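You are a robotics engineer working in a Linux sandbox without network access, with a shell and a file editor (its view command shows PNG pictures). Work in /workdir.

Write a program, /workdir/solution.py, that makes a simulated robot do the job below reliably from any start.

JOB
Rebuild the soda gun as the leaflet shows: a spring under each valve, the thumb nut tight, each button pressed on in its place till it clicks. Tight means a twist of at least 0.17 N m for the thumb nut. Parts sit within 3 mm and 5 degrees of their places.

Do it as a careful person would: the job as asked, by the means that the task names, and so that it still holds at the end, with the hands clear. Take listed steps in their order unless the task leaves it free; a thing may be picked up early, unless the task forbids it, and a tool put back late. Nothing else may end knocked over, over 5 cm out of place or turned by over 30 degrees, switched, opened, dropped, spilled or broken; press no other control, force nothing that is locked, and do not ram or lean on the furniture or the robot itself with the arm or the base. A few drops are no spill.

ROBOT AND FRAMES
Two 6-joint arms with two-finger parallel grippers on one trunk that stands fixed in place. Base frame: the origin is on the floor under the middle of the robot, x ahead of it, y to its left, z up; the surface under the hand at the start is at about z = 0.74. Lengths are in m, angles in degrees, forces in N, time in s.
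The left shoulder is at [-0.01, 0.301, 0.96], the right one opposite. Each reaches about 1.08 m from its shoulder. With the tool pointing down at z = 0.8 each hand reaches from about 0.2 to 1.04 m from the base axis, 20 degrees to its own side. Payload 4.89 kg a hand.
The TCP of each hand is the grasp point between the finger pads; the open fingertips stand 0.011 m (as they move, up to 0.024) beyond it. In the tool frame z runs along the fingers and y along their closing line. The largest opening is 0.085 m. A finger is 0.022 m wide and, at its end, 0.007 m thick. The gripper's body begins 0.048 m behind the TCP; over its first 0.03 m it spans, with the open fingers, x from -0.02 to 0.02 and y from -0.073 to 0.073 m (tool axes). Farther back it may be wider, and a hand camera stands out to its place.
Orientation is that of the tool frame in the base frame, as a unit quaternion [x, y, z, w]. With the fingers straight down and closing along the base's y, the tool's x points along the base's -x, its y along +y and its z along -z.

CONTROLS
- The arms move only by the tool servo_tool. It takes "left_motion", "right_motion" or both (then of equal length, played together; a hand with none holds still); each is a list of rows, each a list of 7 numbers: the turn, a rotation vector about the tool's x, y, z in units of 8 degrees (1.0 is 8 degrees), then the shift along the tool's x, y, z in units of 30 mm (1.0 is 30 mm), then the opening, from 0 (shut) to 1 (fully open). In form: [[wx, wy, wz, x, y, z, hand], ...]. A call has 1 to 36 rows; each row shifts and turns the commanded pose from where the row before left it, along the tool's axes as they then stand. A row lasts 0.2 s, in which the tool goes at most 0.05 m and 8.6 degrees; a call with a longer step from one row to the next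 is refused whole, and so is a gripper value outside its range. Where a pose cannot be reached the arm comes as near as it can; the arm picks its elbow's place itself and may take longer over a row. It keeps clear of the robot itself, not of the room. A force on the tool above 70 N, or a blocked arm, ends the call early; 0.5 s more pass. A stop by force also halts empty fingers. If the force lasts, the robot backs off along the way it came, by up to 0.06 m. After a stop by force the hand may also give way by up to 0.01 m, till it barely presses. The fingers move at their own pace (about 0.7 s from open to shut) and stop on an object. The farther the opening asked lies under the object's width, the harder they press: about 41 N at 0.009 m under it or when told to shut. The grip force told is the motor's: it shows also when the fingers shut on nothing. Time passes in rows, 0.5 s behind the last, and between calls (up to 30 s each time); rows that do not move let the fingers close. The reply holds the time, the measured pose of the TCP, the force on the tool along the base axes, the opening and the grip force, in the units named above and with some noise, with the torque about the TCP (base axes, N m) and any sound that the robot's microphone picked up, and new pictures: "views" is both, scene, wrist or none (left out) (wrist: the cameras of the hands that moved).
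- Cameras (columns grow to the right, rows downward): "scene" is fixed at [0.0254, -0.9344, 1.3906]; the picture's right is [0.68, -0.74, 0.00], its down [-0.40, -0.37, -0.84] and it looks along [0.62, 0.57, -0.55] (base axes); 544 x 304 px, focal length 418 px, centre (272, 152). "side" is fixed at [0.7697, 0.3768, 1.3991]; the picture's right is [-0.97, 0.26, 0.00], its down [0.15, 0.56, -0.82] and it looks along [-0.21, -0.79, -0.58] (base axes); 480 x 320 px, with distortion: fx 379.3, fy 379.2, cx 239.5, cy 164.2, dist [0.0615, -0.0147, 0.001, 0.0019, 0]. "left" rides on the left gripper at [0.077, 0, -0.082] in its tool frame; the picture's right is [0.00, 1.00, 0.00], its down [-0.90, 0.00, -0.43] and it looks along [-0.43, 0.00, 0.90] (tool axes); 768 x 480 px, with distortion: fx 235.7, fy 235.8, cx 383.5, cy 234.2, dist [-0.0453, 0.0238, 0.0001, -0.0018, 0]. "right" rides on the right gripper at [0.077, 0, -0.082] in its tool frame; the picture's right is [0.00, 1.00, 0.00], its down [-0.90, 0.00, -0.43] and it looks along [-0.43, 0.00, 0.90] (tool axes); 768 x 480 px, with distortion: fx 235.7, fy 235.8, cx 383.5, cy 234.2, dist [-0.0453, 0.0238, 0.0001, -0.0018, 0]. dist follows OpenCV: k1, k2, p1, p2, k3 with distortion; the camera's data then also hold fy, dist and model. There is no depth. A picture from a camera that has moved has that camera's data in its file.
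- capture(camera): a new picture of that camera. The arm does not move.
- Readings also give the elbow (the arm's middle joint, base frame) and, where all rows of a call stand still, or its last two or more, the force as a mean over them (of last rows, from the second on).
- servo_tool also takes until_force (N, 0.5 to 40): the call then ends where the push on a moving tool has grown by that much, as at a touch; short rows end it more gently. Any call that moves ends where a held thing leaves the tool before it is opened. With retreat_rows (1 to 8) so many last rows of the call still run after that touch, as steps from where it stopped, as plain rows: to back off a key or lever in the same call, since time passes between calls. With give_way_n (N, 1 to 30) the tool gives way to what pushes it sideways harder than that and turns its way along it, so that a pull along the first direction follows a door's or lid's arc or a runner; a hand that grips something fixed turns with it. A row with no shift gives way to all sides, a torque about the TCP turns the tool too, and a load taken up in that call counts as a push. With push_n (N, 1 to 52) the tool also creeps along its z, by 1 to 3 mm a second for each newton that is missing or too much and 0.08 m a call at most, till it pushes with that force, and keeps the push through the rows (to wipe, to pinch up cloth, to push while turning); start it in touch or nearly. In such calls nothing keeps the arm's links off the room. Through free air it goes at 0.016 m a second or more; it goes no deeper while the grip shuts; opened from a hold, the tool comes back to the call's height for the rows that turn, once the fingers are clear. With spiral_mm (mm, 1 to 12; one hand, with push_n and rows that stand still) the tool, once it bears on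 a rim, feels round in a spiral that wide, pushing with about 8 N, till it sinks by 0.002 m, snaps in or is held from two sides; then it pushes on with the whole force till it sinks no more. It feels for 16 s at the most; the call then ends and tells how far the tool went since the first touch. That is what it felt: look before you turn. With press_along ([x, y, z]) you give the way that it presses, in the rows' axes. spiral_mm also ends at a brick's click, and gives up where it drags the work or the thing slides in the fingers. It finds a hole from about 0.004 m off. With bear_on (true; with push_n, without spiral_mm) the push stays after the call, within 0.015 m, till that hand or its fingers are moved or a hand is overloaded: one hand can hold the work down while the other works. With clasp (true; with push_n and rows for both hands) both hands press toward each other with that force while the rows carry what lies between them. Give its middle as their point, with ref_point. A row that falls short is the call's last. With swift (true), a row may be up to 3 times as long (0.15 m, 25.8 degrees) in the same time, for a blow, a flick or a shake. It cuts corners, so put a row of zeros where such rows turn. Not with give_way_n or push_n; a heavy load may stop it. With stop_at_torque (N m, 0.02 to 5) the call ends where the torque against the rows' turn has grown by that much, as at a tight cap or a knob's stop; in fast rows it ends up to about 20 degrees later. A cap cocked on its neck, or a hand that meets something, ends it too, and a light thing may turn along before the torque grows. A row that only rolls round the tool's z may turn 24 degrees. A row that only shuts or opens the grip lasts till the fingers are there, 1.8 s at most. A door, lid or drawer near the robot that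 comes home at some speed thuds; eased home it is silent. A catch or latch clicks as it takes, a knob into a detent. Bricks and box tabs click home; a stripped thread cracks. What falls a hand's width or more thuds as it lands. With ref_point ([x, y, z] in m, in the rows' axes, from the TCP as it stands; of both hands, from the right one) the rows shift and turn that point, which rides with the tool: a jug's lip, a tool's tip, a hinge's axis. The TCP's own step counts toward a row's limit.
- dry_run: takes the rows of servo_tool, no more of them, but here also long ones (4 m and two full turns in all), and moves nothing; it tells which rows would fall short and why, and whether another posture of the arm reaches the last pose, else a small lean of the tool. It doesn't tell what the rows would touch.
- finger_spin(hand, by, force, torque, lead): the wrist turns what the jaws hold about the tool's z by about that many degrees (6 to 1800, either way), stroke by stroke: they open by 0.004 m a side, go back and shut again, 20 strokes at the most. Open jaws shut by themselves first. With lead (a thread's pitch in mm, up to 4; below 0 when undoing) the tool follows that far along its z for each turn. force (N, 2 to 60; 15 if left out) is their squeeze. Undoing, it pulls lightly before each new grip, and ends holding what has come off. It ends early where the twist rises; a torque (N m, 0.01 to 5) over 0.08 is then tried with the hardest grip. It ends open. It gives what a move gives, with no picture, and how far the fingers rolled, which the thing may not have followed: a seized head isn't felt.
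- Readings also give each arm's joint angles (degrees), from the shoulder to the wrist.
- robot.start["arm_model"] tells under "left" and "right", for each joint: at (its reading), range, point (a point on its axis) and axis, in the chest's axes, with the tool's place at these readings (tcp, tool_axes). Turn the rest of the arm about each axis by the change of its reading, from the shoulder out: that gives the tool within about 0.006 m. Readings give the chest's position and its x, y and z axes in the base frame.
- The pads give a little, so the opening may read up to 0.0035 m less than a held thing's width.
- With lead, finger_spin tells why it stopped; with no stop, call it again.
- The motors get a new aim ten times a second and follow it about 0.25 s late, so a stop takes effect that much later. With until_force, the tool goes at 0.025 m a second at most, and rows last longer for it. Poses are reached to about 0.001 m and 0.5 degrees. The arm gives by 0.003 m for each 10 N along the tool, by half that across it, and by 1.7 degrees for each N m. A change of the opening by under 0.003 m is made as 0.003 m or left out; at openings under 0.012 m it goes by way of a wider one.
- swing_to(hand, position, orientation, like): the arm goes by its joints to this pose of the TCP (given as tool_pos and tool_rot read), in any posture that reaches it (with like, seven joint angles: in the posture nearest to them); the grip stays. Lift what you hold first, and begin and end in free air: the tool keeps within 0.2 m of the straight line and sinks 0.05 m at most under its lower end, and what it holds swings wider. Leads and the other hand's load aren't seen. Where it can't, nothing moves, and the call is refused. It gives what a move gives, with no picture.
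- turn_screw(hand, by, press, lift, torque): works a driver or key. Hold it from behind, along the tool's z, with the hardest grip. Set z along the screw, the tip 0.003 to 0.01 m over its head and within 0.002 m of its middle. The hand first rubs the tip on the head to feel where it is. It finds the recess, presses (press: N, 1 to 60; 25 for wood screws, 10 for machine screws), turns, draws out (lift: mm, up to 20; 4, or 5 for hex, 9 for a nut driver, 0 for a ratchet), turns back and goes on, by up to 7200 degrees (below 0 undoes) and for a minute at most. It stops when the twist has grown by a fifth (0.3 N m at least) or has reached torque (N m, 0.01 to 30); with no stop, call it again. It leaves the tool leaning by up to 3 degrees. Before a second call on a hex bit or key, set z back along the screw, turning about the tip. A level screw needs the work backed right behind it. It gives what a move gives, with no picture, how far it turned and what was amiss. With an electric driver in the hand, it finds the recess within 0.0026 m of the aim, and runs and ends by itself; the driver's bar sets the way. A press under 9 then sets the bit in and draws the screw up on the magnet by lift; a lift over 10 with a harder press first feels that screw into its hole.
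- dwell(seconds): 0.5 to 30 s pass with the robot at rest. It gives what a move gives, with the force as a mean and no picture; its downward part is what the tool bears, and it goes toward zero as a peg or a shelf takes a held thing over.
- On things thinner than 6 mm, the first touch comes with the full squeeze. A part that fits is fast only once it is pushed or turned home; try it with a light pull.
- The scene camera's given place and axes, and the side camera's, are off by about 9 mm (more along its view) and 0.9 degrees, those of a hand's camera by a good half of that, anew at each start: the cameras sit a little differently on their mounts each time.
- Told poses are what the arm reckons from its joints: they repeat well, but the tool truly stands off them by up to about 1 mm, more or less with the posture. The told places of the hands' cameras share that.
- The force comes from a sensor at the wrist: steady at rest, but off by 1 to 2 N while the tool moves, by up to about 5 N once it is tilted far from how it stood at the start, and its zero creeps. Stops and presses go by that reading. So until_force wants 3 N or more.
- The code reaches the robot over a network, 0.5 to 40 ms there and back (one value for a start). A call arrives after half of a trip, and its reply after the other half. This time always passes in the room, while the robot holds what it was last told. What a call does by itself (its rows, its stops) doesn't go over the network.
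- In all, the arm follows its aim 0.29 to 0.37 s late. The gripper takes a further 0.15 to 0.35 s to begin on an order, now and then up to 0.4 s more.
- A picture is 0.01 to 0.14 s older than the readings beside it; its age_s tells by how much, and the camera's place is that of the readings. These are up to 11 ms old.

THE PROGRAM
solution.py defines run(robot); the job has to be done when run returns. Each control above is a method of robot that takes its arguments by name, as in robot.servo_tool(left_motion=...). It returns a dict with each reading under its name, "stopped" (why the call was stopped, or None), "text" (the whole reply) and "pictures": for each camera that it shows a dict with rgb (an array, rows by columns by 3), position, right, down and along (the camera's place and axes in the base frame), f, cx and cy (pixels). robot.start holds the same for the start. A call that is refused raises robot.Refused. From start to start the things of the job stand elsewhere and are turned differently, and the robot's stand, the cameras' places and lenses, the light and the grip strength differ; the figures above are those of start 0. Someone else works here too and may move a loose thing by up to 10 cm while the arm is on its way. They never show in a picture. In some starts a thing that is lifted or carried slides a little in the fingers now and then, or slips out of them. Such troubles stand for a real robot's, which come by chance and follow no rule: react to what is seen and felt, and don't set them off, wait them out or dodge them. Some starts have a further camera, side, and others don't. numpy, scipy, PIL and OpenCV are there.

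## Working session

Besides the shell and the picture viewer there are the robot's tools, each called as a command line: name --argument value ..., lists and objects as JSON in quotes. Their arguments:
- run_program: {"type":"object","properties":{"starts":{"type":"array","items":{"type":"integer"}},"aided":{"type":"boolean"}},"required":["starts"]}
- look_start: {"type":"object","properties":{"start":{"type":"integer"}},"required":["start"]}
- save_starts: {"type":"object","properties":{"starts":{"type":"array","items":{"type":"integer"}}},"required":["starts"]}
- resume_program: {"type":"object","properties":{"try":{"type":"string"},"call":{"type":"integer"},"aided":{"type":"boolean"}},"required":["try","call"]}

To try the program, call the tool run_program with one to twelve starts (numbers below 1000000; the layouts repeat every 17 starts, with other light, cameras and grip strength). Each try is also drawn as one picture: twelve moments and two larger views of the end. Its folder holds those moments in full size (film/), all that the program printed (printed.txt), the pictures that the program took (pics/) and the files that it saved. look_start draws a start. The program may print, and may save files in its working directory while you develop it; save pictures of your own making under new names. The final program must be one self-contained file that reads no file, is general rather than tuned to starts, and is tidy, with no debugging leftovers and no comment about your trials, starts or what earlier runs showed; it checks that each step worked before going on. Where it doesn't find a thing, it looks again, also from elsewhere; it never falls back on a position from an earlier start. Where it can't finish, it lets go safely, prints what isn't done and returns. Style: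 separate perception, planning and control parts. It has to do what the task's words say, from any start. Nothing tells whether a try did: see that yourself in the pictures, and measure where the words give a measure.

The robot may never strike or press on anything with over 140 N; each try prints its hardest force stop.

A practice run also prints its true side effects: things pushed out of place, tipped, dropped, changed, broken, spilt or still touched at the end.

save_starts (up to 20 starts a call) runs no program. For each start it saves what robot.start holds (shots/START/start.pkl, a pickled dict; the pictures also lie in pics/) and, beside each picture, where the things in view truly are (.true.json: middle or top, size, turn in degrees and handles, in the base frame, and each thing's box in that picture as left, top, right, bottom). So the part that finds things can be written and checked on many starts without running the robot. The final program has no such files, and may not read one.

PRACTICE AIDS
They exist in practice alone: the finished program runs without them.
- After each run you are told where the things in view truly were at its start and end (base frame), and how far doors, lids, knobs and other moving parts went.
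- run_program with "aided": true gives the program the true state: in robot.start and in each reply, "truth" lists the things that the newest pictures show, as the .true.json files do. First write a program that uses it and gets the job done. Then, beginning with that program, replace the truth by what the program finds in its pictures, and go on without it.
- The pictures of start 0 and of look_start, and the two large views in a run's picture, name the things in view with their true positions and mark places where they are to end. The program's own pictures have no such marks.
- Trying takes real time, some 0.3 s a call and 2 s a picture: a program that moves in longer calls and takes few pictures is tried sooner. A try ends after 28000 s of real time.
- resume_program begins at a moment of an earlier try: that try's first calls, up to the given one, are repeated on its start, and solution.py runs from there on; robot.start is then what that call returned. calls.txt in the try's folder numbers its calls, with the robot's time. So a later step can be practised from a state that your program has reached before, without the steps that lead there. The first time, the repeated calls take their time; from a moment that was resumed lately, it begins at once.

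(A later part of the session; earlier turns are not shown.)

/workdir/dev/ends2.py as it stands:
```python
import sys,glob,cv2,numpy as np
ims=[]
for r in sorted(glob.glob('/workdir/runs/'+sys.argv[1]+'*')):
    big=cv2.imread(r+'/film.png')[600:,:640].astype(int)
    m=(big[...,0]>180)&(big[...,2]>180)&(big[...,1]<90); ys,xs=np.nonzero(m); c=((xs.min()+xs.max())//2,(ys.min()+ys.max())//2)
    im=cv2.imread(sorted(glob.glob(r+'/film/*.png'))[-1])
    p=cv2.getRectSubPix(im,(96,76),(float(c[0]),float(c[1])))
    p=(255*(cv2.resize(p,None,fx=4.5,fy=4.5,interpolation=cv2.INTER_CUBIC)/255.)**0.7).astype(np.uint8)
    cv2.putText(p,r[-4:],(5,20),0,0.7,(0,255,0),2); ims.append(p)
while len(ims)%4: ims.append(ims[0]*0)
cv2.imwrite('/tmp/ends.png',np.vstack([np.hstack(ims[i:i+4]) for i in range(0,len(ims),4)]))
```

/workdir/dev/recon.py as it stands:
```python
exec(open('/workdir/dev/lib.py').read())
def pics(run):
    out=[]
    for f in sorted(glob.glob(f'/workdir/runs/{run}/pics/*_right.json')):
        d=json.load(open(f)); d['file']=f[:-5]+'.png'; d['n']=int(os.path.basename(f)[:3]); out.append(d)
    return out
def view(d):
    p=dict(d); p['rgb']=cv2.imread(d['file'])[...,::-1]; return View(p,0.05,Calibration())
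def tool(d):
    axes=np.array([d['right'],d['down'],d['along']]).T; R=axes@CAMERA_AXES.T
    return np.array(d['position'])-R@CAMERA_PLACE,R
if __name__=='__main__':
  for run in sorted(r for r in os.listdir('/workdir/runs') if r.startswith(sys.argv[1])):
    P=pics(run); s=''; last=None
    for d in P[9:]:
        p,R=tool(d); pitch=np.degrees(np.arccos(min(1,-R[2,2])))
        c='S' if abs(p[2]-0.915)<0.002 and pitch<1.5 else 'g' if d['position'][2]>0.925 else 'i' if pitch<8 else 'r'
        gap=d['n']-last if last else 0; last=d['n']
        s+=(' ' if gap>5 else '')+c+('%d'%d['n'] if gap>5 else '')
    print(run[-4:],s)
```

View /tmp/a.png

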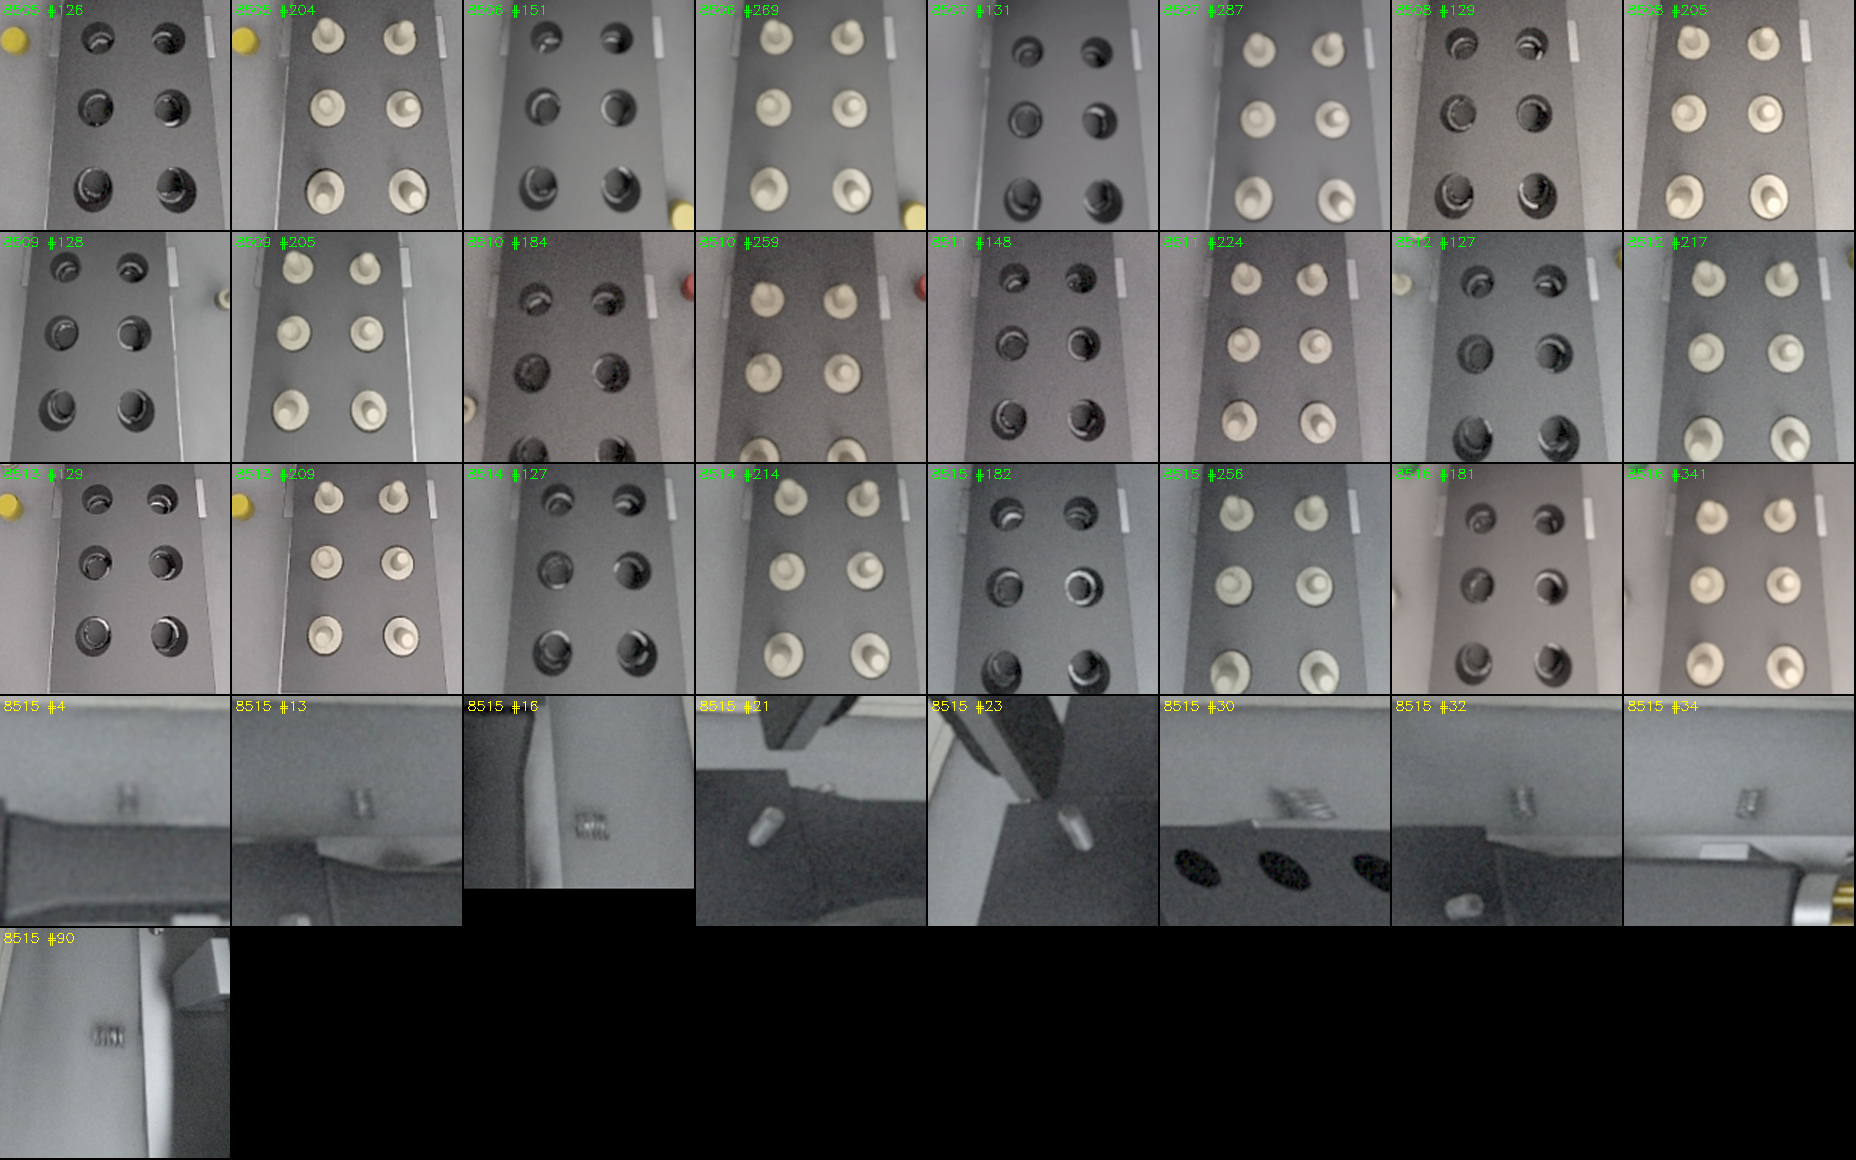

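run_program --starts '[170000,170001,170002,170003,170004,170006,340000,340001,340002,340003,340004,340013]'

```text
start 170000: the program ran to its end; ended at 1281 s after 524 calls; force stops 0; side effects: none; picture: runs/037_start170000/film.png
truly, at the start (base frame, m): valve spring middle [0.536, -0.488, 0.748], turned -18.0 degrees; valve spool middle [0.441, -0.149, 0.754], turned -104.0 degrees; valve spring middle [0.614, -0.198, 0.748], turned -177.0 degrees; valve spool middle [0.63, -0.163, 0.754], turned 110.0 degrees; valve spring middle [0.561, -0.625, 0.748], turned 109.0 degrees; valve spool middle [0.582, -0.084, 0.754], turned -86.0 degrees; valve spring middle [0.717, -0.529, 0.748], turned -118.0 degrees; valve spool middle [0.739, -0.175, 0.754], turned -38.0 degrees; valve spring middle [0.484, -0.487, 0.748], turned -38.0 degrees; valve spool middle [0.704, -0.178, 0.746], turned 179.0 degrees; valve spring middle [0.756, -0.53, 0.748], turned 31.0 degrees; valve spool middle [0.615, -0.126, 0.754], turned 86.0 degrees; button plate middle [0.719, -0.11, 0.756], turned 5.0 degrees; thumb nut middle [0.765, -0.657, 0.748], turned 96.0 degrees; white push button middle [0.399, -0.498, 0.747], turned -150.0 degrees; yellow push button middle [0.57, -0.451, 0.747], turned 4.0 degrees
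truly, at the end (base frame, m): valve spring middle [0.705, -0.269, 0.805], turned -14.0 degrees; valve spool middle [0.705, -0.295, 0.827], turned -104.0 degrees; valve spring middle [0.677, -0.295, 0.805], turned -168.0 degrees; valve spool middle [0.704, -0.243, 0.827], turned 110.0 degrees; valve spring middle [0.705, -0.243, 0.805], turned 98.0 degrees; valve spool middle [0.705, -0.269, 0.827], turned -85.0 degrees; valve spool middle [0.676, -0.269, 0.827], turned -38.0 degrees; valve spring middle [0.705, -0.296, 0.805], turned -50.0 degrees; valve spool middle [0.676, -0.295, 0.827], turned -129.0 degrees; valve spring middle [0.676, -0.243, 0.805], turned 38.0 degrees; valve spool middle [0.677, -0.243, 0.827], turned 140.0 degrees; button plate middle [0.69, -0.284, 0.828], turned -90.0 degrees; thumb nut middle [0.69, -0.33, 0.839], turned 63.0 degrees; white push button middle [0.704, -0.242, 0.838], turned -150.0 degrees; yellow push button middle [0.704, -0.268, 0.838], turned 4.0 degrees; red push button middle [0.704, -0.295, 0.839], turned -36.0 degrees

start 170001: the program ran to its end; ended at 837 s after 336 calls; force stops 0; side effects: none; picture: runs/037_start170001/film.png
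truly, at the start (base frame, m): valve spring middle [0.616, -0.325, 0.748], turned -36.0 degrees; valve spool middle [0.661, -0.132, 0.746], turned 2.0 degrees; valve spring middle [0.635, -0.464, 0.748], turned -28.0 degrees; valve spool middle [0.584, -0.39, 0.754], turned 82.0 degrees; valve spring middle [0.542, 0.0, 0.748], turned 131.0 degrees; valve spool middle [0.465, -0.365, 0.754], turned 30.0 degrees; valve spring middle [0.424, -0.296, 0.748], turned -11.0 degrees; valve spool middle [0.607, -0.259, 0.754], turned 53.0 degrees; valve spring middle [0.621, -0.165, 0.748], turned 83.0 degrees; valve spool middle [0.557, -0.033, 0.754], turned -25.0 degrees; valve spring middle [0.63, -0.131, 0.748], turned 76.0 degrees; valve spool middle [0.703, -0.489, 0.754], turned 106.0 degrees; button plate middle [0.69, -0.065, 0.756], turned 0.0 degrees; thumb nut middle [0.342, -0.318, 0.748], turned -65.0 degrees; white push button middle [0.427, -0.224, 0.747], turned -171.0 degrees; yellow push button middle [0.605, -0.039, 0.747], turned 165.0 degrees
truly, at the end (base frame, m): valve spring middle [0.704, -0.219, 0.805], turned 47.0 degrees; valve spool middle [0.676, -0.193, 0.827], turned -59.0 degrees; valve spring middle [0.704, -0.194, 0.805], turned -8.0 degrees; valve spool middle [0.704, -0.219, 0.827], turned 82.0 degrees; valve spring middle [0.677, -0.193, 0.805], turned 145.0 degrees; valve spool middle [0.704, -0.245, 0.827], turned 29.0 degrees; valve spring middle [0.705, -0.245, 0.805], turned -17.0 degrees; valve spool middle [0.704, -0.193, 0.827], turned 123.0 degrees; valve spring middle [0.676, -0.245, 0.805], turned 27.0 degrees; valve spool middle [0.676, -0.245, 0.827], turned -25.0 degrees; valve spring middle [0.676, -0.219,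 0.805], turned 9.0 degrees; valve spool middle [0.676, -0.219, 0.827], turned 106.0 degrees; button plate middle [0.69, -0.234, 0.828], turned -90.0 degrees; thumb nut middle [0.69, -0.28, 0.839], turned -101.0 degrees; white push button middle [0.704, -0.193, 0.839], turned -170.0 degrees; yellow push button middle [0.704, -0.219, 0.838], turned 164.0 degrees

start 170002: the program ran to its end; ended at 874 s after 331 calls; force stops 0; side effects: none; picture: runs/037_start170002/film.png
truly, at the start (base frame, m): valve spring middle [0.86, -0.068, 0.748], turned 126.0 degrees; valve spool middle [0.604, 0.0, 0.754], turned -68.0 degrees; valve spring middle [0.454, -0.175, 0.748], turned -74.0 degrees; valve spring middle [0.656, -0.181, 0.748], turned -153.0 degrees; valve spool middle [0.645, -0.454, 0.754], turned -165.0 degrees; valve spring middle [0.932, -0.071, 0.748], turned -63.0 degrees; valve spool middle [0.68, -0.237, 0.754], turned 129.0 degrees; valve spring middle [0.684, -0.615, 0.748], turned 81.0 degrees; valve spool middle [0.402, -0.105, 0.754], turned -165.0 degrees; valve spring middle [0.713, -0.484, 0.748], turned 32.0 degrees; valve spool middle [0.65, -0.515, 0.754], turned 15.0 degrees; button plate middle [0.729, -0.057, 0.756], turned 4.0 degrees; thumb nut middle [0.513, -0.248, 0.748], turned -5.0 degrees; white push button middle [0.568, -0.419, 0.747], turned 127.0 degrees; yellow push button middle [0.585, -0.501, 0.747], turned -91.0 degrees; red push button middle [0.402, -0.337, 0.747], turned -25.0 degrees
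truly, at the end (base frame, m): valve spring middle [0.726, -0.142, 0.805], turned 125.0 degrees; valve spool middle [0.726, -0.169, 0.827], turned -69.0 degrees; valve spring middle [0.754, -0.194, 0.805], turned -75.0 degrees; valve spring middle [0.755, -0.142, 0.805], turned 135.0 degrees; valve spool middle [0.754, -0.169, 0.827], turned -165.0 degrees; valve spool middle [0.726, -0.195, 0.827], turned -150.0 degrees; valve spring middle [0.727, -0.195, 0.805], turned 78.0 degrees; valve spool middle [0.754, -0.195, 0.827], turned -164.0 degrees; valve spring middle [0.726, -0.169, 0.805], turned 37.0 degrees; valve spool middle [0.754, -0.143, 0.827], turned 14.0 degrees; button plate middle [0.74, -0.184, 0.828], turned -90.0 degrees; thumb nut middle [0.74, -0.23, 0.839], turned 22.0 degrees; white push button middle [0.754, -0.143, 0.838], turned 126.0 degrees; yellow push button middle [0.754, -0.169, 0.839], turned -91.0 degrees; red push button middle [0.754, -0.195, 0.838], turned -26.0 degrees; blue push button middle [0.726, -0.143, 0.838], turned 44.0 degrees

start 170003: the program ran to its end; ended at 836 s after 327 calls; force stops 0; side effects: none; picture: runs/037_start170003/film.png
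truly, at the start (base frame, m): valve spring middle [0.574, -0.05, 0.748], turned -26.0 degrees; valve spool middle [0.767, -0.406, 0.754], turned -161.0 degrees; valve spring middle [0.788, -0.343, 0.748], turned 113.0 degrees; valve spool middle [0.481, -0.059, 0.754], turned 46.0 degrees; valve spring middle [0.655, -0.068, 0.748], turned 14.0 degrees; valve spool middle [0.602, -0.318, 0.754], turned -68.0 degrees; valve spring middle [0.439, -0.293, 0.748], turned -68.0 degrees; valve spool middle [0.723, -0.543, 0.754], turned 27.0 degrees; valve spring middle [0.407, -0.208, 0.748], turned -64.0 degrees; valve spool middle [0.396, -0.259, 0.754], turned 138.0 degrees; valve spring middle [0.569, -0.459, 0.748], turned -74.0 degrees; valve spool middle [0.776, -0.219, 0.754], turned 112.0 degrees; button plate middle [0.698, -0.15, 0.756], turned 7.0 degrees; thumb nut middle [0.759, -0.451, 0.748], turned 54.0 degrees; white push button middle [0.513, -0.426, 0.747], turned 53.0 degrees; yellow push button middle [0.459, -0.405, 0.747], turned -6.0 degrees
truly, at the end (base frame, m): valve spring middle [0.704, -0.244, 0.805], turned -13.0 degrees; valve spool middle [0.676, -0.269, 0.827], turned -101.0 degrees; valve spring middle [0.676, -0.269, 0.805], turned 42.0 degrees; valve spool middle [0.704, -0.243, 0.827], turned 46.0 degrees; valve spring middle [0.676, -0.295, 0.805], turned 20.0 degrees; valve spool middle [0.704, -0.269, 0.827], turned -157.0 degrees; valve spring middle [0.704, -0.295, 0.805], turned -89.0 degrees; valve spool middle [0.676, -0.295, 0.827], turned 27.0 degrees; valve spring middle [0.704, -0.269, 0.805], turned -76.0 degrees; valve spool middle [0.704, -0.295, 0.827], turned 139.0 degrees; valve spring middle [0.676,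 -0.242, 0.805], turned -75.0 degrees; valve spool middle [0.676, -0.243, 0.827], turned 142.0 degrees; button plate middle [0.691, -0.284, 0.828], turned -90.0 degrees; thumb nut middle [0.69, -0.33, 0.839], turned -57.0 degrees; white push button middle [0.705, -0.243, 0.838], turned 53.0 degrees; yellow push button middle [0.705, -0.269, 0.838], turned -7.0 degrees

start 170004: the program ran to its end; ended at 1207 s after 499 calls; force stops 0; side effects: none; picture: runs/037_start170004/film.png
truly, at the start (base frame, m): valve spring middle [0.687, -0.061, 0.748], turned 116.0 degrees; valve spool middle [0.532, -0.155, 0.754], turned 58.0 degrees; valve spring middle [0.842, -0.219, 0.748], turned -158.0 degrees; valve spool middle [0.797, -0.425, 0.754], turned -71.0 degrees; valve spring middle [0.666, 0.044, 0.748], turned -112.0 degrees; valve spool middle [0.444, -0.062, 0.754], turned 175.0 degrees; valve spool middle [0.585, -0.295, 0.762], turned 108.0 degrees; valve spring middle [0.505, -0.416, 0.748], turned 157.0 degrees; valve spool middle [0.846, -0.109, 0.754], turned 4.0 degrees; valve spring middle [0.539, 0.01, 0.748], turned 20.0 degrees; valve spool middle [0.842, -0.343, 0.754], turned 105.0 degrees; button plate middle [0.772, -0.009, 0.756], turned -4.0 degrees; thumb nut middle [0.575, -0.461, 0.748], turned 40.0 degrees; white push button middle [0.839, -0.295, 0.747], turned 20.0 degrees; yellow push button middle [0.429, -0.157, 0.747], turned 175.0 degrees; red push button middle [0.622, -0.401, 0.747], turned -150.0 degrees
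truly, at the end (base frame, m): valve spring middle [0.727, -0.142, 0.805], turned 105.0 degrees; valve spool middle [0.754, -0.143, 0.827], turned 147.0 degrees; valve spring middle [0.726, -0.194, 0.805], turned 180.0 degrees; valve spool middle [0.726, -0.194, 0.827], turned -71.0 degrees; valve spring middle [0.754, -0.143, 0.805], turned -96.0 degrees; valve spool middle [0.754, -0.195, 0.827], turned 174.0 degrees; valve spool middle [0.754, -0.168, 0.827], turned 108.0 degrees; valve spring middle [0.754, -0.195, 0.805], turned 157.0 degrees; valve spool middle [0.726, -0.142, 0.827], turned 3.0 degrees; valve spring middle [0.754, -0.168, 0.805], turned 20.0 degrees; valve spool middle [0.726, -0.168, 0.827], turned 74.0 degrees; button plate middle [0.741, -0.184, 0.828], turned -90.0 degrees; thumb nut middle [0.74, -0.229, 0.839], turned 10.0 degrees; white push button middle [0.755, -0.143, 0.838], turned 20.0 degrees; yellow push button middle [0.755, -0.169, 0.838], turned 175.0 degrees; red push button middle [0.755, -0.195, 0.838], turned 89.0 degrees

start 170006: the program ran to its end; ended at 957 s after 373 calls; force stops 0; side effects: none; picture: runs/037_start170006/film.png
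truly, at the start (base frame, m): valve spring middle [0.626, -0.167, 0.748], turned 143.0 degrees; valve spool middle [0.967, -0.053, 0.754], turned 2.0 degrees; valve spring middle [0.903, -0.138, 0.748], turned 38.0 degrees; valve spool middle [1.038, -0.045, 0.754], turned -31.0 degrees; valve spring middle [0.735, -0.035, 0.748], turned 88.0 degrees; valve spool middle [0.932, -0.302, 0.754], turned 32.0 degrees; valve spring middle [0.922, -0.047, 0.748], turned -48.0 degrees; valve spool middle [0.769, -0.014, 0.754], turned 51.0 degrees; valve spring middle [0.738, -0.237, 0.756], turned -43.0 degrees; valve spool middle [0.644, -0.379, 0.754], turned 68.0 degrees; valve spring middle [0.673, -0.423, 0.748], turned 112.0 degrees; valve spool middle [0.846, -0.592, 0.754], turned -45.0 degrees; button plate middle [0.836, -0.079, 0.756], turned 5.0 degrees; thumb nut middle [0.578, -0.443, 0.748], turned -136.0 degrees; white push button middle [0.764, -0.372, 0.747], turned -22.0 degrees; yellow push button middle [0.786, -0.17, 0.747], turned -15.0 degrees
truly, at the end (base frame, m): valve spring middle [0.854, -0.194, 0.805], turned 119.0 degrees; valve spool middle [0.854, -0.246, 0.827], turned 2.0 degrees; valve spring middle [0.826, -0.193, 0.805], turned 44.0 degrees; valve spool middle [0.854, -0.22, 0.827], turned -26.0 degrees; valve spring middle [0.827, -0.219, 0.805], turned 114.0 degrees; valve spool middle [0.826, -0.194, 0.827], turned 2.0 degrees; valve spring middle [0.854, -0.246, 0.805], turned -45.0 degrees; valve spool middle [0.826, -0.219, 0.827], turned 51.0 degrees; valve spring middle [0.826, -0.246, 0.805], turned 16.0 degrees; valve spool middle [0.854, -0.194, 0.827], turned 69.0 degrees; valve spring middle [0.855, -0.219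, 0.805], turned 104.0 degrees; valve spool middle [0.826, -0.246, 0.827], turned -45.0 degrees; button plate middle [0.84, -0.235, 0.828], turned -90.0 degrees; thumb nut middle [0.84, -0.281, 0.839], turned -171.0 degrees; white push button middle [0.854, -0.193, 0.838], turned -82.0 degrees; yellow push button middle [0.854, -0.219, 0.838], turned -85.0 degrees

start 340000: the program ran to its end; ended at 873 s after 336 calls; force stops 0; side effects: none; picture: runs/037_start340000/film.png
truly, at the start (base frame, m): valve spring middle [0.536, -0.488, 0.748], turned -18.0 degrees; valve spool middle [0.441, -0.149, 0.754], turned -104.0 degrees; valve spring middle [0.614, -0.198, 0.748], turned -177.0 degrees; valve spool middle [0.63, -0.163, 0.754], turned 110.0 degrees; valve spring middle [0.561, -0.625, 0.748], turned 109.0 degrees; valve spool middle [0.582, -0.084, 0.754], turned -86.0 degrees; valve spring middle [0.717, -0.529, 0.748], turned -118.0 degrees; valve spool middle [0.739, -0.175, 0.754], turned -38.0 degrees; valve spring middle [0.484, -0.487, 0.748], turned -38.0 degrees; valve spool middle [0.704, -0.178, 0.746], turned 179.0 degrees; valve spring middle [0.756, -0.53, 0.748], turned 31.0 degrees; valve spool middle [0.615, -0.126, 0.754], turned 86.0 degrees; button plate middle [0.719, -0.11, 0.756], turned 5.0 degrees; thumb nut middle [0.765, -0.657, 0.748], turned 96.0 degrees; white push button middle [0.399, -0.498, 0.747], turned -150.0 degrees; yellow push button middle [0.57, -0.451, 0.747], turned 4.0 degrees
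truly, at the end (base frame, m): valve spring middle [0.704, -0.269, 0.805], turned -11.0 degrees; valve spool middle [0.704, -0.295, 0.827], turned -104.0 degrees; valve spring middle [0.676, -0.295, 0.805], turned -167.0 degrees; valve spool middle [0.677, -0.294, 0.827], turned 110.0 degrees; valve spring middle [0.705, -0.243, 0.805], turned 100.0 degrees; valve spool middle [0.705, -0.269, 0.827], turned -86.0 degrees; valve spool middle [0.677, -0.243, 0.827], turned -38.0 degrees; valve spring middle [0.705, -0.294, 0.805], turned -52.0 degrees; valve spool middle [0.677, -0.268, 0.827], turned -129.0 degrees; valve spring middle [0.677, -0.242, 0.805], turned 45.0 degrees; valve spool middle [0.705, -0.242, 0.827], turned 86.0 degrees; button plate middle [0.691, -0.284, 0.828], turned -90.0 degrees; thumb nut middle [0.69, -0.329, 0.839], turned 62.0 degrees; white push button middle [0.705, -0.243, 0.838], turned -150.0 degrees; yellow push button middle [0.705, -0.269, 0.838], turned 3.0 degrees; red push button middle [0.705, -0.295, 0.838], turned -36.0 degrees

start 340001: the program ran to its end; ended at 838 s after 340 calls; force stops 0; side effects: none; picture: runs/037_start340001/film.png
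truly, at the start (base frame, m): valve spring middle [0.616, -0.325, 0.748], turned -36.0 degrees; valve spool middle [0.661, -0.132, 0.746], turned 2.0 degrees; valve spring middle [0.635, -0.464, 0.748], turned -28.0 degrees; valve spool middle [0.584, -0.39, 0.754], turned 82.0 degrees; valve spring middle [0.542, 0.0, 0.748], turned 131.0 degrees; valve spool middle [0.465, -0.365, 0.754], turned 30.0 degrees; valve spring middle [0.424, -0.296, 0.748], turned -11.0 degrees; valve spool middle [0.607, -0.259, 0.754], turned 53.0 degrees; valve spring middle [0.621, -0.165, 0.748], turned 83.0 degrees; valve spool middle [0.557, -0.033, 0.754], turned -25.0 degrees; valve spring middle [0.63, -0.131, 0.748], turned 76.0 degrees; valve spool middle [0.703, -0.489, 0.754], turned 106.0 degrees; button plate middle [0.69, -0.065, 0.756], turned 0.0 degrees; thumb nut middle [0.342, -0.318, 0.748], turned -65.0 degrees; white push button middle [0.427, -0.224, 0.747], turned -171.0 degrees; yellow push button middle [0.605, -0.039, 0.747], turned 165.0 degrees
truly, at the end (base frame, m): valve spring middle [0.703, -0.219, 0.805], turned 46.0 degrees; valve spool middle [0.676, -0.192, 0.827], turned -62.0 degrees; valve spring middle [0.704, -0.193, 0.805], turned -16.0 degrees; valve spool middle [0.704, -0.218, 0.827], turned 83.0 degrees; valve spring middle [0.676, -0.218, 0.805], turned 142.0 degrees; valve spool middle [0.704, -0.244, 0.827], turned 30.0 degrees; valve spring middle [0.703, -0.244, 0.805], turned -15.0 degrees; valve spool middle [0.704, -0.192, 0.827], turned 113.0 degrees; valve spring middle [0.676, -0.244, 0.805], turned 42.0 degrees; valve spool middle [0.676, -0.244, 0.827], turned -26.0 degrees; valve spring middle [0.676, -0.192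, 0.805], turned 11.0 degrees; valve spool middle [0.676, -0.218, 0.827], turned 105.0 degrees; button plate middle [0.691, -0.234, 0.828], turned -90.0 degrees; thumb nut middle [0.69, -0.279, 0.839], turned -100.0 degrees; white push button middle [0.705, -0.193, 0.838], turned -170.0 degrees; yellow push button middle [0.705, -0.219, 0.838], turned 164.0 degrees

start 340002: the program ran to its end; ended at 967 s after 376 calls; force stops 0; side effects: none; picture: runs/037_start340002/film.png
truly, at the start (base frame, m): valve spring middle [0.86, -0.068, 0.748], turned 126.0 degrees; valve spool middle [0.604, 0.0, 0.754], turned -68.0 degrees; valve spring middle [0.454, -0.175, 0.748], turned -74.0 degrees; valve spring middle [0.656, -0.181, 0.748], turned -153.0 degrees; valve spool middle [0.645, -0.454, 0.754], turned -165.0 degrees; valve spring middle [0.932, -0.071, 0.748], turned -63.0 degrees; valve spool middle [0.68, -0.237, 0.754], turned 129.0 degrees; valve spring middle [0.684, -0.615, 0.748], turned 81.0 degrees; valve spool middle [0.402, -0.105, 0.754], turned -165.0 degrees; valve spring middle [0.713, -0.484, 0.748], turned 32.0 degrees; valve spool middle [0.65, -0.515, 0.754], turned 15.0 degrees; button plate middle [0.729, -0.057, 0.756], turned 4.0 degrees; thumb nut middle [0.513, -0.248, 0.748], turned -5.0 degrees; white push button middle [0.568, -0.419, 0.747], turned 127.0 degrees; yellow push button middle [0.585, -0.501, 0.747], turned -91.0 degrees; red push button middle [0.402, -0.337, 0.747], turned -25.0 degrees
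truly, at the end (base frame, m): valve spring middle [0.726, -0.168, 0.805], turned 135.0 degrees; valve spool middle [0.726, -0.168, 0.827], turned -68.0 degrees; valve spring middle [0.754, -0.195, 0.805], turned -75.0 degrees; valve spring middle [0.754, -0.168, 0.805], turned 147.0 degrees; valve spool middle [0.754, -0.169, 0.827], turned -165.0 degrees; valve spring middle [0.727, -0.143, 0.805], turned -71.0 degrees; valve spool middle [0.726, -0.194, 0.827], turned -151.0 degrees; valve spring middle [0.754, -0.142, 0.805], turned 76.0 degrees; valve spool middle [0.754, -0.194, 0.827], turned -165.0 degrees; valve spring middle [0.726, -0.194, 0.805], turned 36.0 degrees; valve spool middle [0.754, -0.142, 0.827], turned 15.0 degrees; button plate middle [0.74, -0.184, 0.828], turned -90.0 degrees; thumb nut middle [0.74, -0.229, 0.839], turned -100.0 degrees; white push button middle [0.754, -0.143, 0.838], turned 126.0 degrees; yellow push button middle [0.754, -0.169, 0.838], turned -91.0 degrees; red push button middle [0.754, -0.195, 0.838], turned -26.0 degrees

start 340003: the program ran to its end; ended at 936 s after 368 calls; force stops 0; side effects: none; picture: runs/037_start340003/film.png
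truly, at the start (base frame, m): valve spring middle [0.574, -0.05, 0.748], turned -26.0 degrees; valve spool middle [0.767, -0.406, 0.754], turned -161.0 degrees; valve spring middle [0.788, -0.344, 0.748], turned 113.0 degrees; valve spool middle [0.481, -0.059, 0.754], turned 46.0 degrees; valve spring middle [0.655, -0.069, 0.748], turned 14.0 degrees; valve spool middle [0.602, -0.318, 0.754], turned -68.0 degrees; valve spring middle [0.439, -0.294, 0.748], turned -68.0 degrees; valve spool middle [0.723, -0.543, 0.754], turned 27.0 degrees; valve spring middle [0.407, -0.208, 0.748], turned -64.0 degrees; valve spool middle [0.396, -0.259, 0.754], turned 138.0 degrees; valve spring middle [0.569, -0.46, 0.748], turned -74.0 degrees; valve spool middle [0.776, -0.22, 0.754], turned 112.0 degrees; button plate middle [0.698, -0.151, 0.756], turned 7.0 degrees; thumb nut middle [0.759, -0.451, 0.748], turned 54.0 degrees; white push button middle [0.513, -0.426, 0.747], turned 53.0 degrees; yellow push button middle [0.459, -0.405, 0.747], turned -6.0 degrees
truly, at the end (base frame, m): valve spring middle [0.676, -0.295, 0.805], turned -19.0 degrees; valve spool middle [0.676, -0.269, 0.827], turned -102.0 degrees; valve spring middle [0.676, -0.243, 0.805], turned 39.0 degrees; valve spool middle [0.704, -0.243, 0.827], turned 46.0 degrees; valve spring middle [0.676, -0.269, 0.805], turned 14.0 degrees; valve spool middle [0.704, -0.269, 0.827], turned 22.0 degrees; valve spring middle [0.704, -0.295, 0.805], turned -93.0 degrees; valve spool middle [0.676, -0.295, 0.827], turned 27.0 degrees; valve spring middle [0.704, -0.269, 0.805], turned -75.0 degrees; valve spool middle [0.704, -0.295, 0.827], turned 139.0 degrees; valve spring middle [0.704, -0.243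, 0.805], turned -79.0 degrees; valve spool middle [0.676, -0.243, 0.827], turned 145.0 degrees; button plate middle [0.69, -0.285, 0.828], turned -90.0 degrees; thumb nut middle [0.69, -0.33, 0.839], turned 77.0 degrees; white push button middle [0.704, -0.243, 0.838], turned 53.0 degrees; yellow push button middle [0.704, -0.269, 0.838], turned -21.0 degrees

start 340004: the program ran to its end; ended at 778 s after 311 calls; force stops 0; side effects: none; picture: runs/037_start340004/film.png
truly, at the start (base frame, m): valve spring middle [0.687, -0.061, 0.748], turned 116.0 degrees; valve spool middle [0.532, -0.155, 0.754], turned 58.0 degrees; valve spring middle [0.842, -0.219, 0.748], turned -158.0 degrees; valve spool middle [0.797, -0.426, 0.754], turned -71.0 degrees; valve spring middle [0.666, 0.043, 0.748], turned -112.0 degrees; valve spool middle [0.444, -0.063, 0.754], turned 175.0 degrees; valve spring middle [0.803, -0.336, 0.748], turned 140.0 degrees; valve spool middle [0.585, -0.295, 0.762], turned 108.0 degrees; valve spring middle [0.505, -0.416, 0.748], turned 157.0 degrees; valve spool middle [0.846, -0.109, 0.754], turned 4.0 degrees; valve spring middle [0.539, 0.01, 0.748], turned 20.0 degrees; valve spool middle [0.842, -0.344, 0.754], turned 105.0 degrees; button plate middle [0.772, -0.009, 0.756], turned -4.0 degrees; thumb nut middle [0.575, -0.461, 0.748], turned 40.0 degrees; white push button middle [0.839, -0.296, 0.747], turned 20.0 degrees; yellow push button middle [0.429, -0.157, 0.747], turned 175.0 degrees
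truly, at the end (base frame, m): valve spring middle [0.726, -0.169, 0.805], turned 106.0 degrees; valve spool middle [0.754, -0.143, 0.827], turned -33.0 degrees; valve spring middle [0.725, -0.143, 0.805], turned -175.0 degrees; valve spool middle [0.726, -0.195, 0.827], turned -71.0 degrees; valve spring middle [0.754, -0.143, 0.805], turned -105.0 degrees; valve spool middle [0.754, -0.195, 0.827], turned 175.0 degrees; valve spring middle [0.726, -0.196, 0.805], turned 34.0 degrees; valve spool middle [0.754, -0.169, 0.827], turned 109.0 degrees; valve spring middle [0.754, -0.196, 0.805], turned 164.0 degrees; valve spool middle [0.726, -0.143, 0.827], turned 4.0 degrees; valve spring middle [0.754, -0.169, 0.805], turned 4.0 degrees; valve spool middle [0.726, -0.169, 0.827], turned 105.0 degrees; button plate middle [0.74, -0.184, 0.828], turned -90.0 degrees; thumb nut middle [0.74, -0.23, 0.839], turned 15.0 degrees; white push button middle [0.754, -0.143, 0.838], turned 20.0 degrees; yellow push button middle [0.754, -0.169, 0.839], turned 175.0 degrees

start 340013: the program ran to its end; ended at 1013 s after 399 calls; force stops 0; side effects: none; picture: runs/037_start340013/film.png
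truly, at the start (base frame, m): valve spring middle [0.619, -0.269, 0.748], turned 104.0 degrees; valve spool middle [0.793, -0.098, 0.754], turned -134.0 degrees; valve spring middle [0.68, -0.584, 0.748], turned -176.0 degrees; valve spring middle [0.78, -0.574, 0.748], turned -48.0 degrees; valve spool middle [0.731, -0.513, 0.754], turned -40.0 degrees; valve spring middle [0.811, -0.149, 0.748], turned 9.0 degrees; valve spool middle [0.773, -0.492, 0.754], turned -156.0 degrees; valve spring middle [0.821, -0.485, 0.748], turned -154.0 degrees; valve spool middle [0.764, -0.685, 0.754], turned -52.0 degrees; valve spring middle [0.814, -0.31, 0.748], turned -13.0 degrees; button plate middle [0.896, -0.182, 0.756], turned 7.0 degrees; thumb nut middle [0.867, -0.579, 0.748], turned -108.0 degrees; white push button middle [0.972, -0.252, 0.747], turned -150.0 degrees; yellow push button middle [0.969, -0.362, 0.747], turned 134.0 degrees; red push button middle [0.609, -0.434, 0.747], turned -130.0 degrees; blue push button middle [0.658, -0.396, 0.747], turned 95.0 degrees
truly, at the end (base frame, m): valve spring middle [0.876, -0.293, 0.805], turned 73.0 degrees; valve spool middle [0.876, -0.345, 0.827], turned -126.0 degrees; valve spring middle [0.904, -0.345, 0.805], turned -165.0 degrees; valve spring middle [0.905, -0.319, 0.805], turned -37.0 degrees; valve spool middle [0.904, -0.345, 0.827], turned -39.0 degrees; valve spring middle [0.877, -0.319, 0.805], turned 8.0 degrees; valve spool middle [0.904, -0.319, 0.827], turned -156.0 degrees; valve spring middle [0.876, -0.345, 0.805], turned -76.0 degrees; valve spool middle [0.904, -0.293, 0.827], turned -52.0 degrees; valve spring middle [0.904, -0.293, 0.805], turned -69.0 degrees; button plate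 middle [0.89, -0.334, 0.828], turned -90.0 degrees; thumb nut middle [0.89, -0.38, 0.839], turned -147.0 degrees; white push button middle [0.904, -0.293, 0.838], turned -155.0 degrees; yellow push button middle [0.904, -0.319, 0.838], turned 66.0 degrees; red push button middle [0.904, -0.345, 0.838], turned -130.0 degrees; blue push button middle [0.876, -0.293, 0.838], turned 95.0 degrees
```

```bash
cd /workdir; md5sum solution.py /tmp/final_036.py; for r in runs/037_*; do echo "$r: printed=[$(cat $r/printed.txt)] spins=$(grep -c finger_spin $r/calls.txt) same=$(cmp -s $r/solution.py solution.py && echo yes)"; done; sed -i 's/r\[-4:\]/r.split("start")[-1]/' dev/ends2.py; python3 dev/ends2.py 037; sed -i 's/print(run\[-4:\],s)/print(run.split("start")[-1],s)/' dev/recon.py; python3 dev/recon.py 037
```

```text
ad066e966dc05a5a4550c4261abf339b  solution.py
ad066e966dc05a5a4550c4261abf339b  /tmp/final_036.py
runs/037_start170000: printed=[] spins=3 same=yes
runs/037_start170001: printed=[] spins=3 same=yes
runs/037_start170002: printed=[] spins=3 same=yes
runs/037_start170003: printed=[] spins=3 same=yes
runs/037_start170004: printed=[] spins=3 same=yes
runs/037_start170006: printed=[] spins=3 same=yes
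runs/037_start340000: printed=[] spins=3 same=yes
runs/037_start340001: printed=[] spins=3 same=yes
runs/037_start340002: printed=[] spins=3 same=yes
runs/037_start340003: printed=[] spins=3 same=yes
runs/037_start340004: printed=[] spins=3 same=yes
runs/037_start340013: printed=[] spins=3 same=yes
170000 SSSSSSSSSSi i64 i78 i90 i102 i115 g127i i143 i156 i168 g179gggggirrrr i215rrrr i235 S248SSSSSSSSSSSSSSirrrr i300rrrr i321rrrr S342SSSSSSSSSSSSSSirrrr i394rrrr i414rrrr g434i g442 i449 i470 i488 i506 i523 i541 i558
170001 SSSSSSSSSSi i64 i77 i90 i102 i114 g127i i142 i154 i167 i179 i192rrrr i213rrrr g234i g243 i251 i272 i290 i308 i325 i343 i361
170002 SSSSSSSSSSi i68 i80rrrr i103 i118 i129 i141 g153i i168 i180 i192 i205 i217 g229i g237 i245 i266 i284 i302 i319 i337 i355
170003 SSSSSSSSSSi i64 i78 i86 i99 i112 i126irrrr g149i i164 i176 i189 i201 i213 g225i g234 i242 i263 i281 i299 i316 i334 i352
170004 SSSSSSSSSSi i64 i75rrrr i100rrrr i124 i136 i147 i160 g171i i185 i197 i209 i221 i231rrrrirrrr i262rrrr i283rrrr i303 g315i g324 i331 i352 S363SSSSSSSSSSSSSSirrrr i414rrrr i434rrrr i461 i479 i496 i514 i531
170006 SSSSSSSSSSi i65rrrr i88 i100 i113rrrr i134 i147 g158i r173 i185rrrr i206rrrr i227 i239 i251 i263 g275i g284 i291 i312 i330 i348 i365 i383 i401
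340000 SSSSSSSSSSi i64 i78 i90 i102 i114 g127gi i144 i157 i169 i181rrrr i202rrrr i223 g235i g244 i251 i273 i291 i309 i326 i344 i362
340001 SSSSSSSSSSi i64 i79 i94 i108 i120 g132i i147 i159 i172 i184 i196rrrr i218rrrr g239i g248 i256 i277 i295 i313 i330 i348 i366
340002 SSSSSSSSSSi i61 i75 i87 i101 i112 i124SSSSSSSSSSSSSSSrrrgg i181rrrr g201i i216 i228 i240 i252 i264 g276i g284 i292 i313 i331 i348 i366 i384 i402
340003 SSSSSSSSSSi i64 i78 i90 i103 i115 g128i i143 i156 i169 i181 i194 g205i g214 i221 g232ggggSSSSSSSSSSSSSSSi i297 i314irrr i342 i360 i377 i395
340004 SSSSSSSSSSi i65 i78 i90 i104 i115 g128gi i145 i158 i170 i183 i195 g207i g216 i223 i245 i263 i281 i299 i317 i335
340013 SSSSSSSSSSi i61 i75 i89 i102 i114 r126iSSSSSSSSSSSSSSSirrrr g184i i199 i211 i223 i235 i247 i259rrrr g279i g288 i295 i317 i335 i354 i366rrrr i393 i410 i428
```

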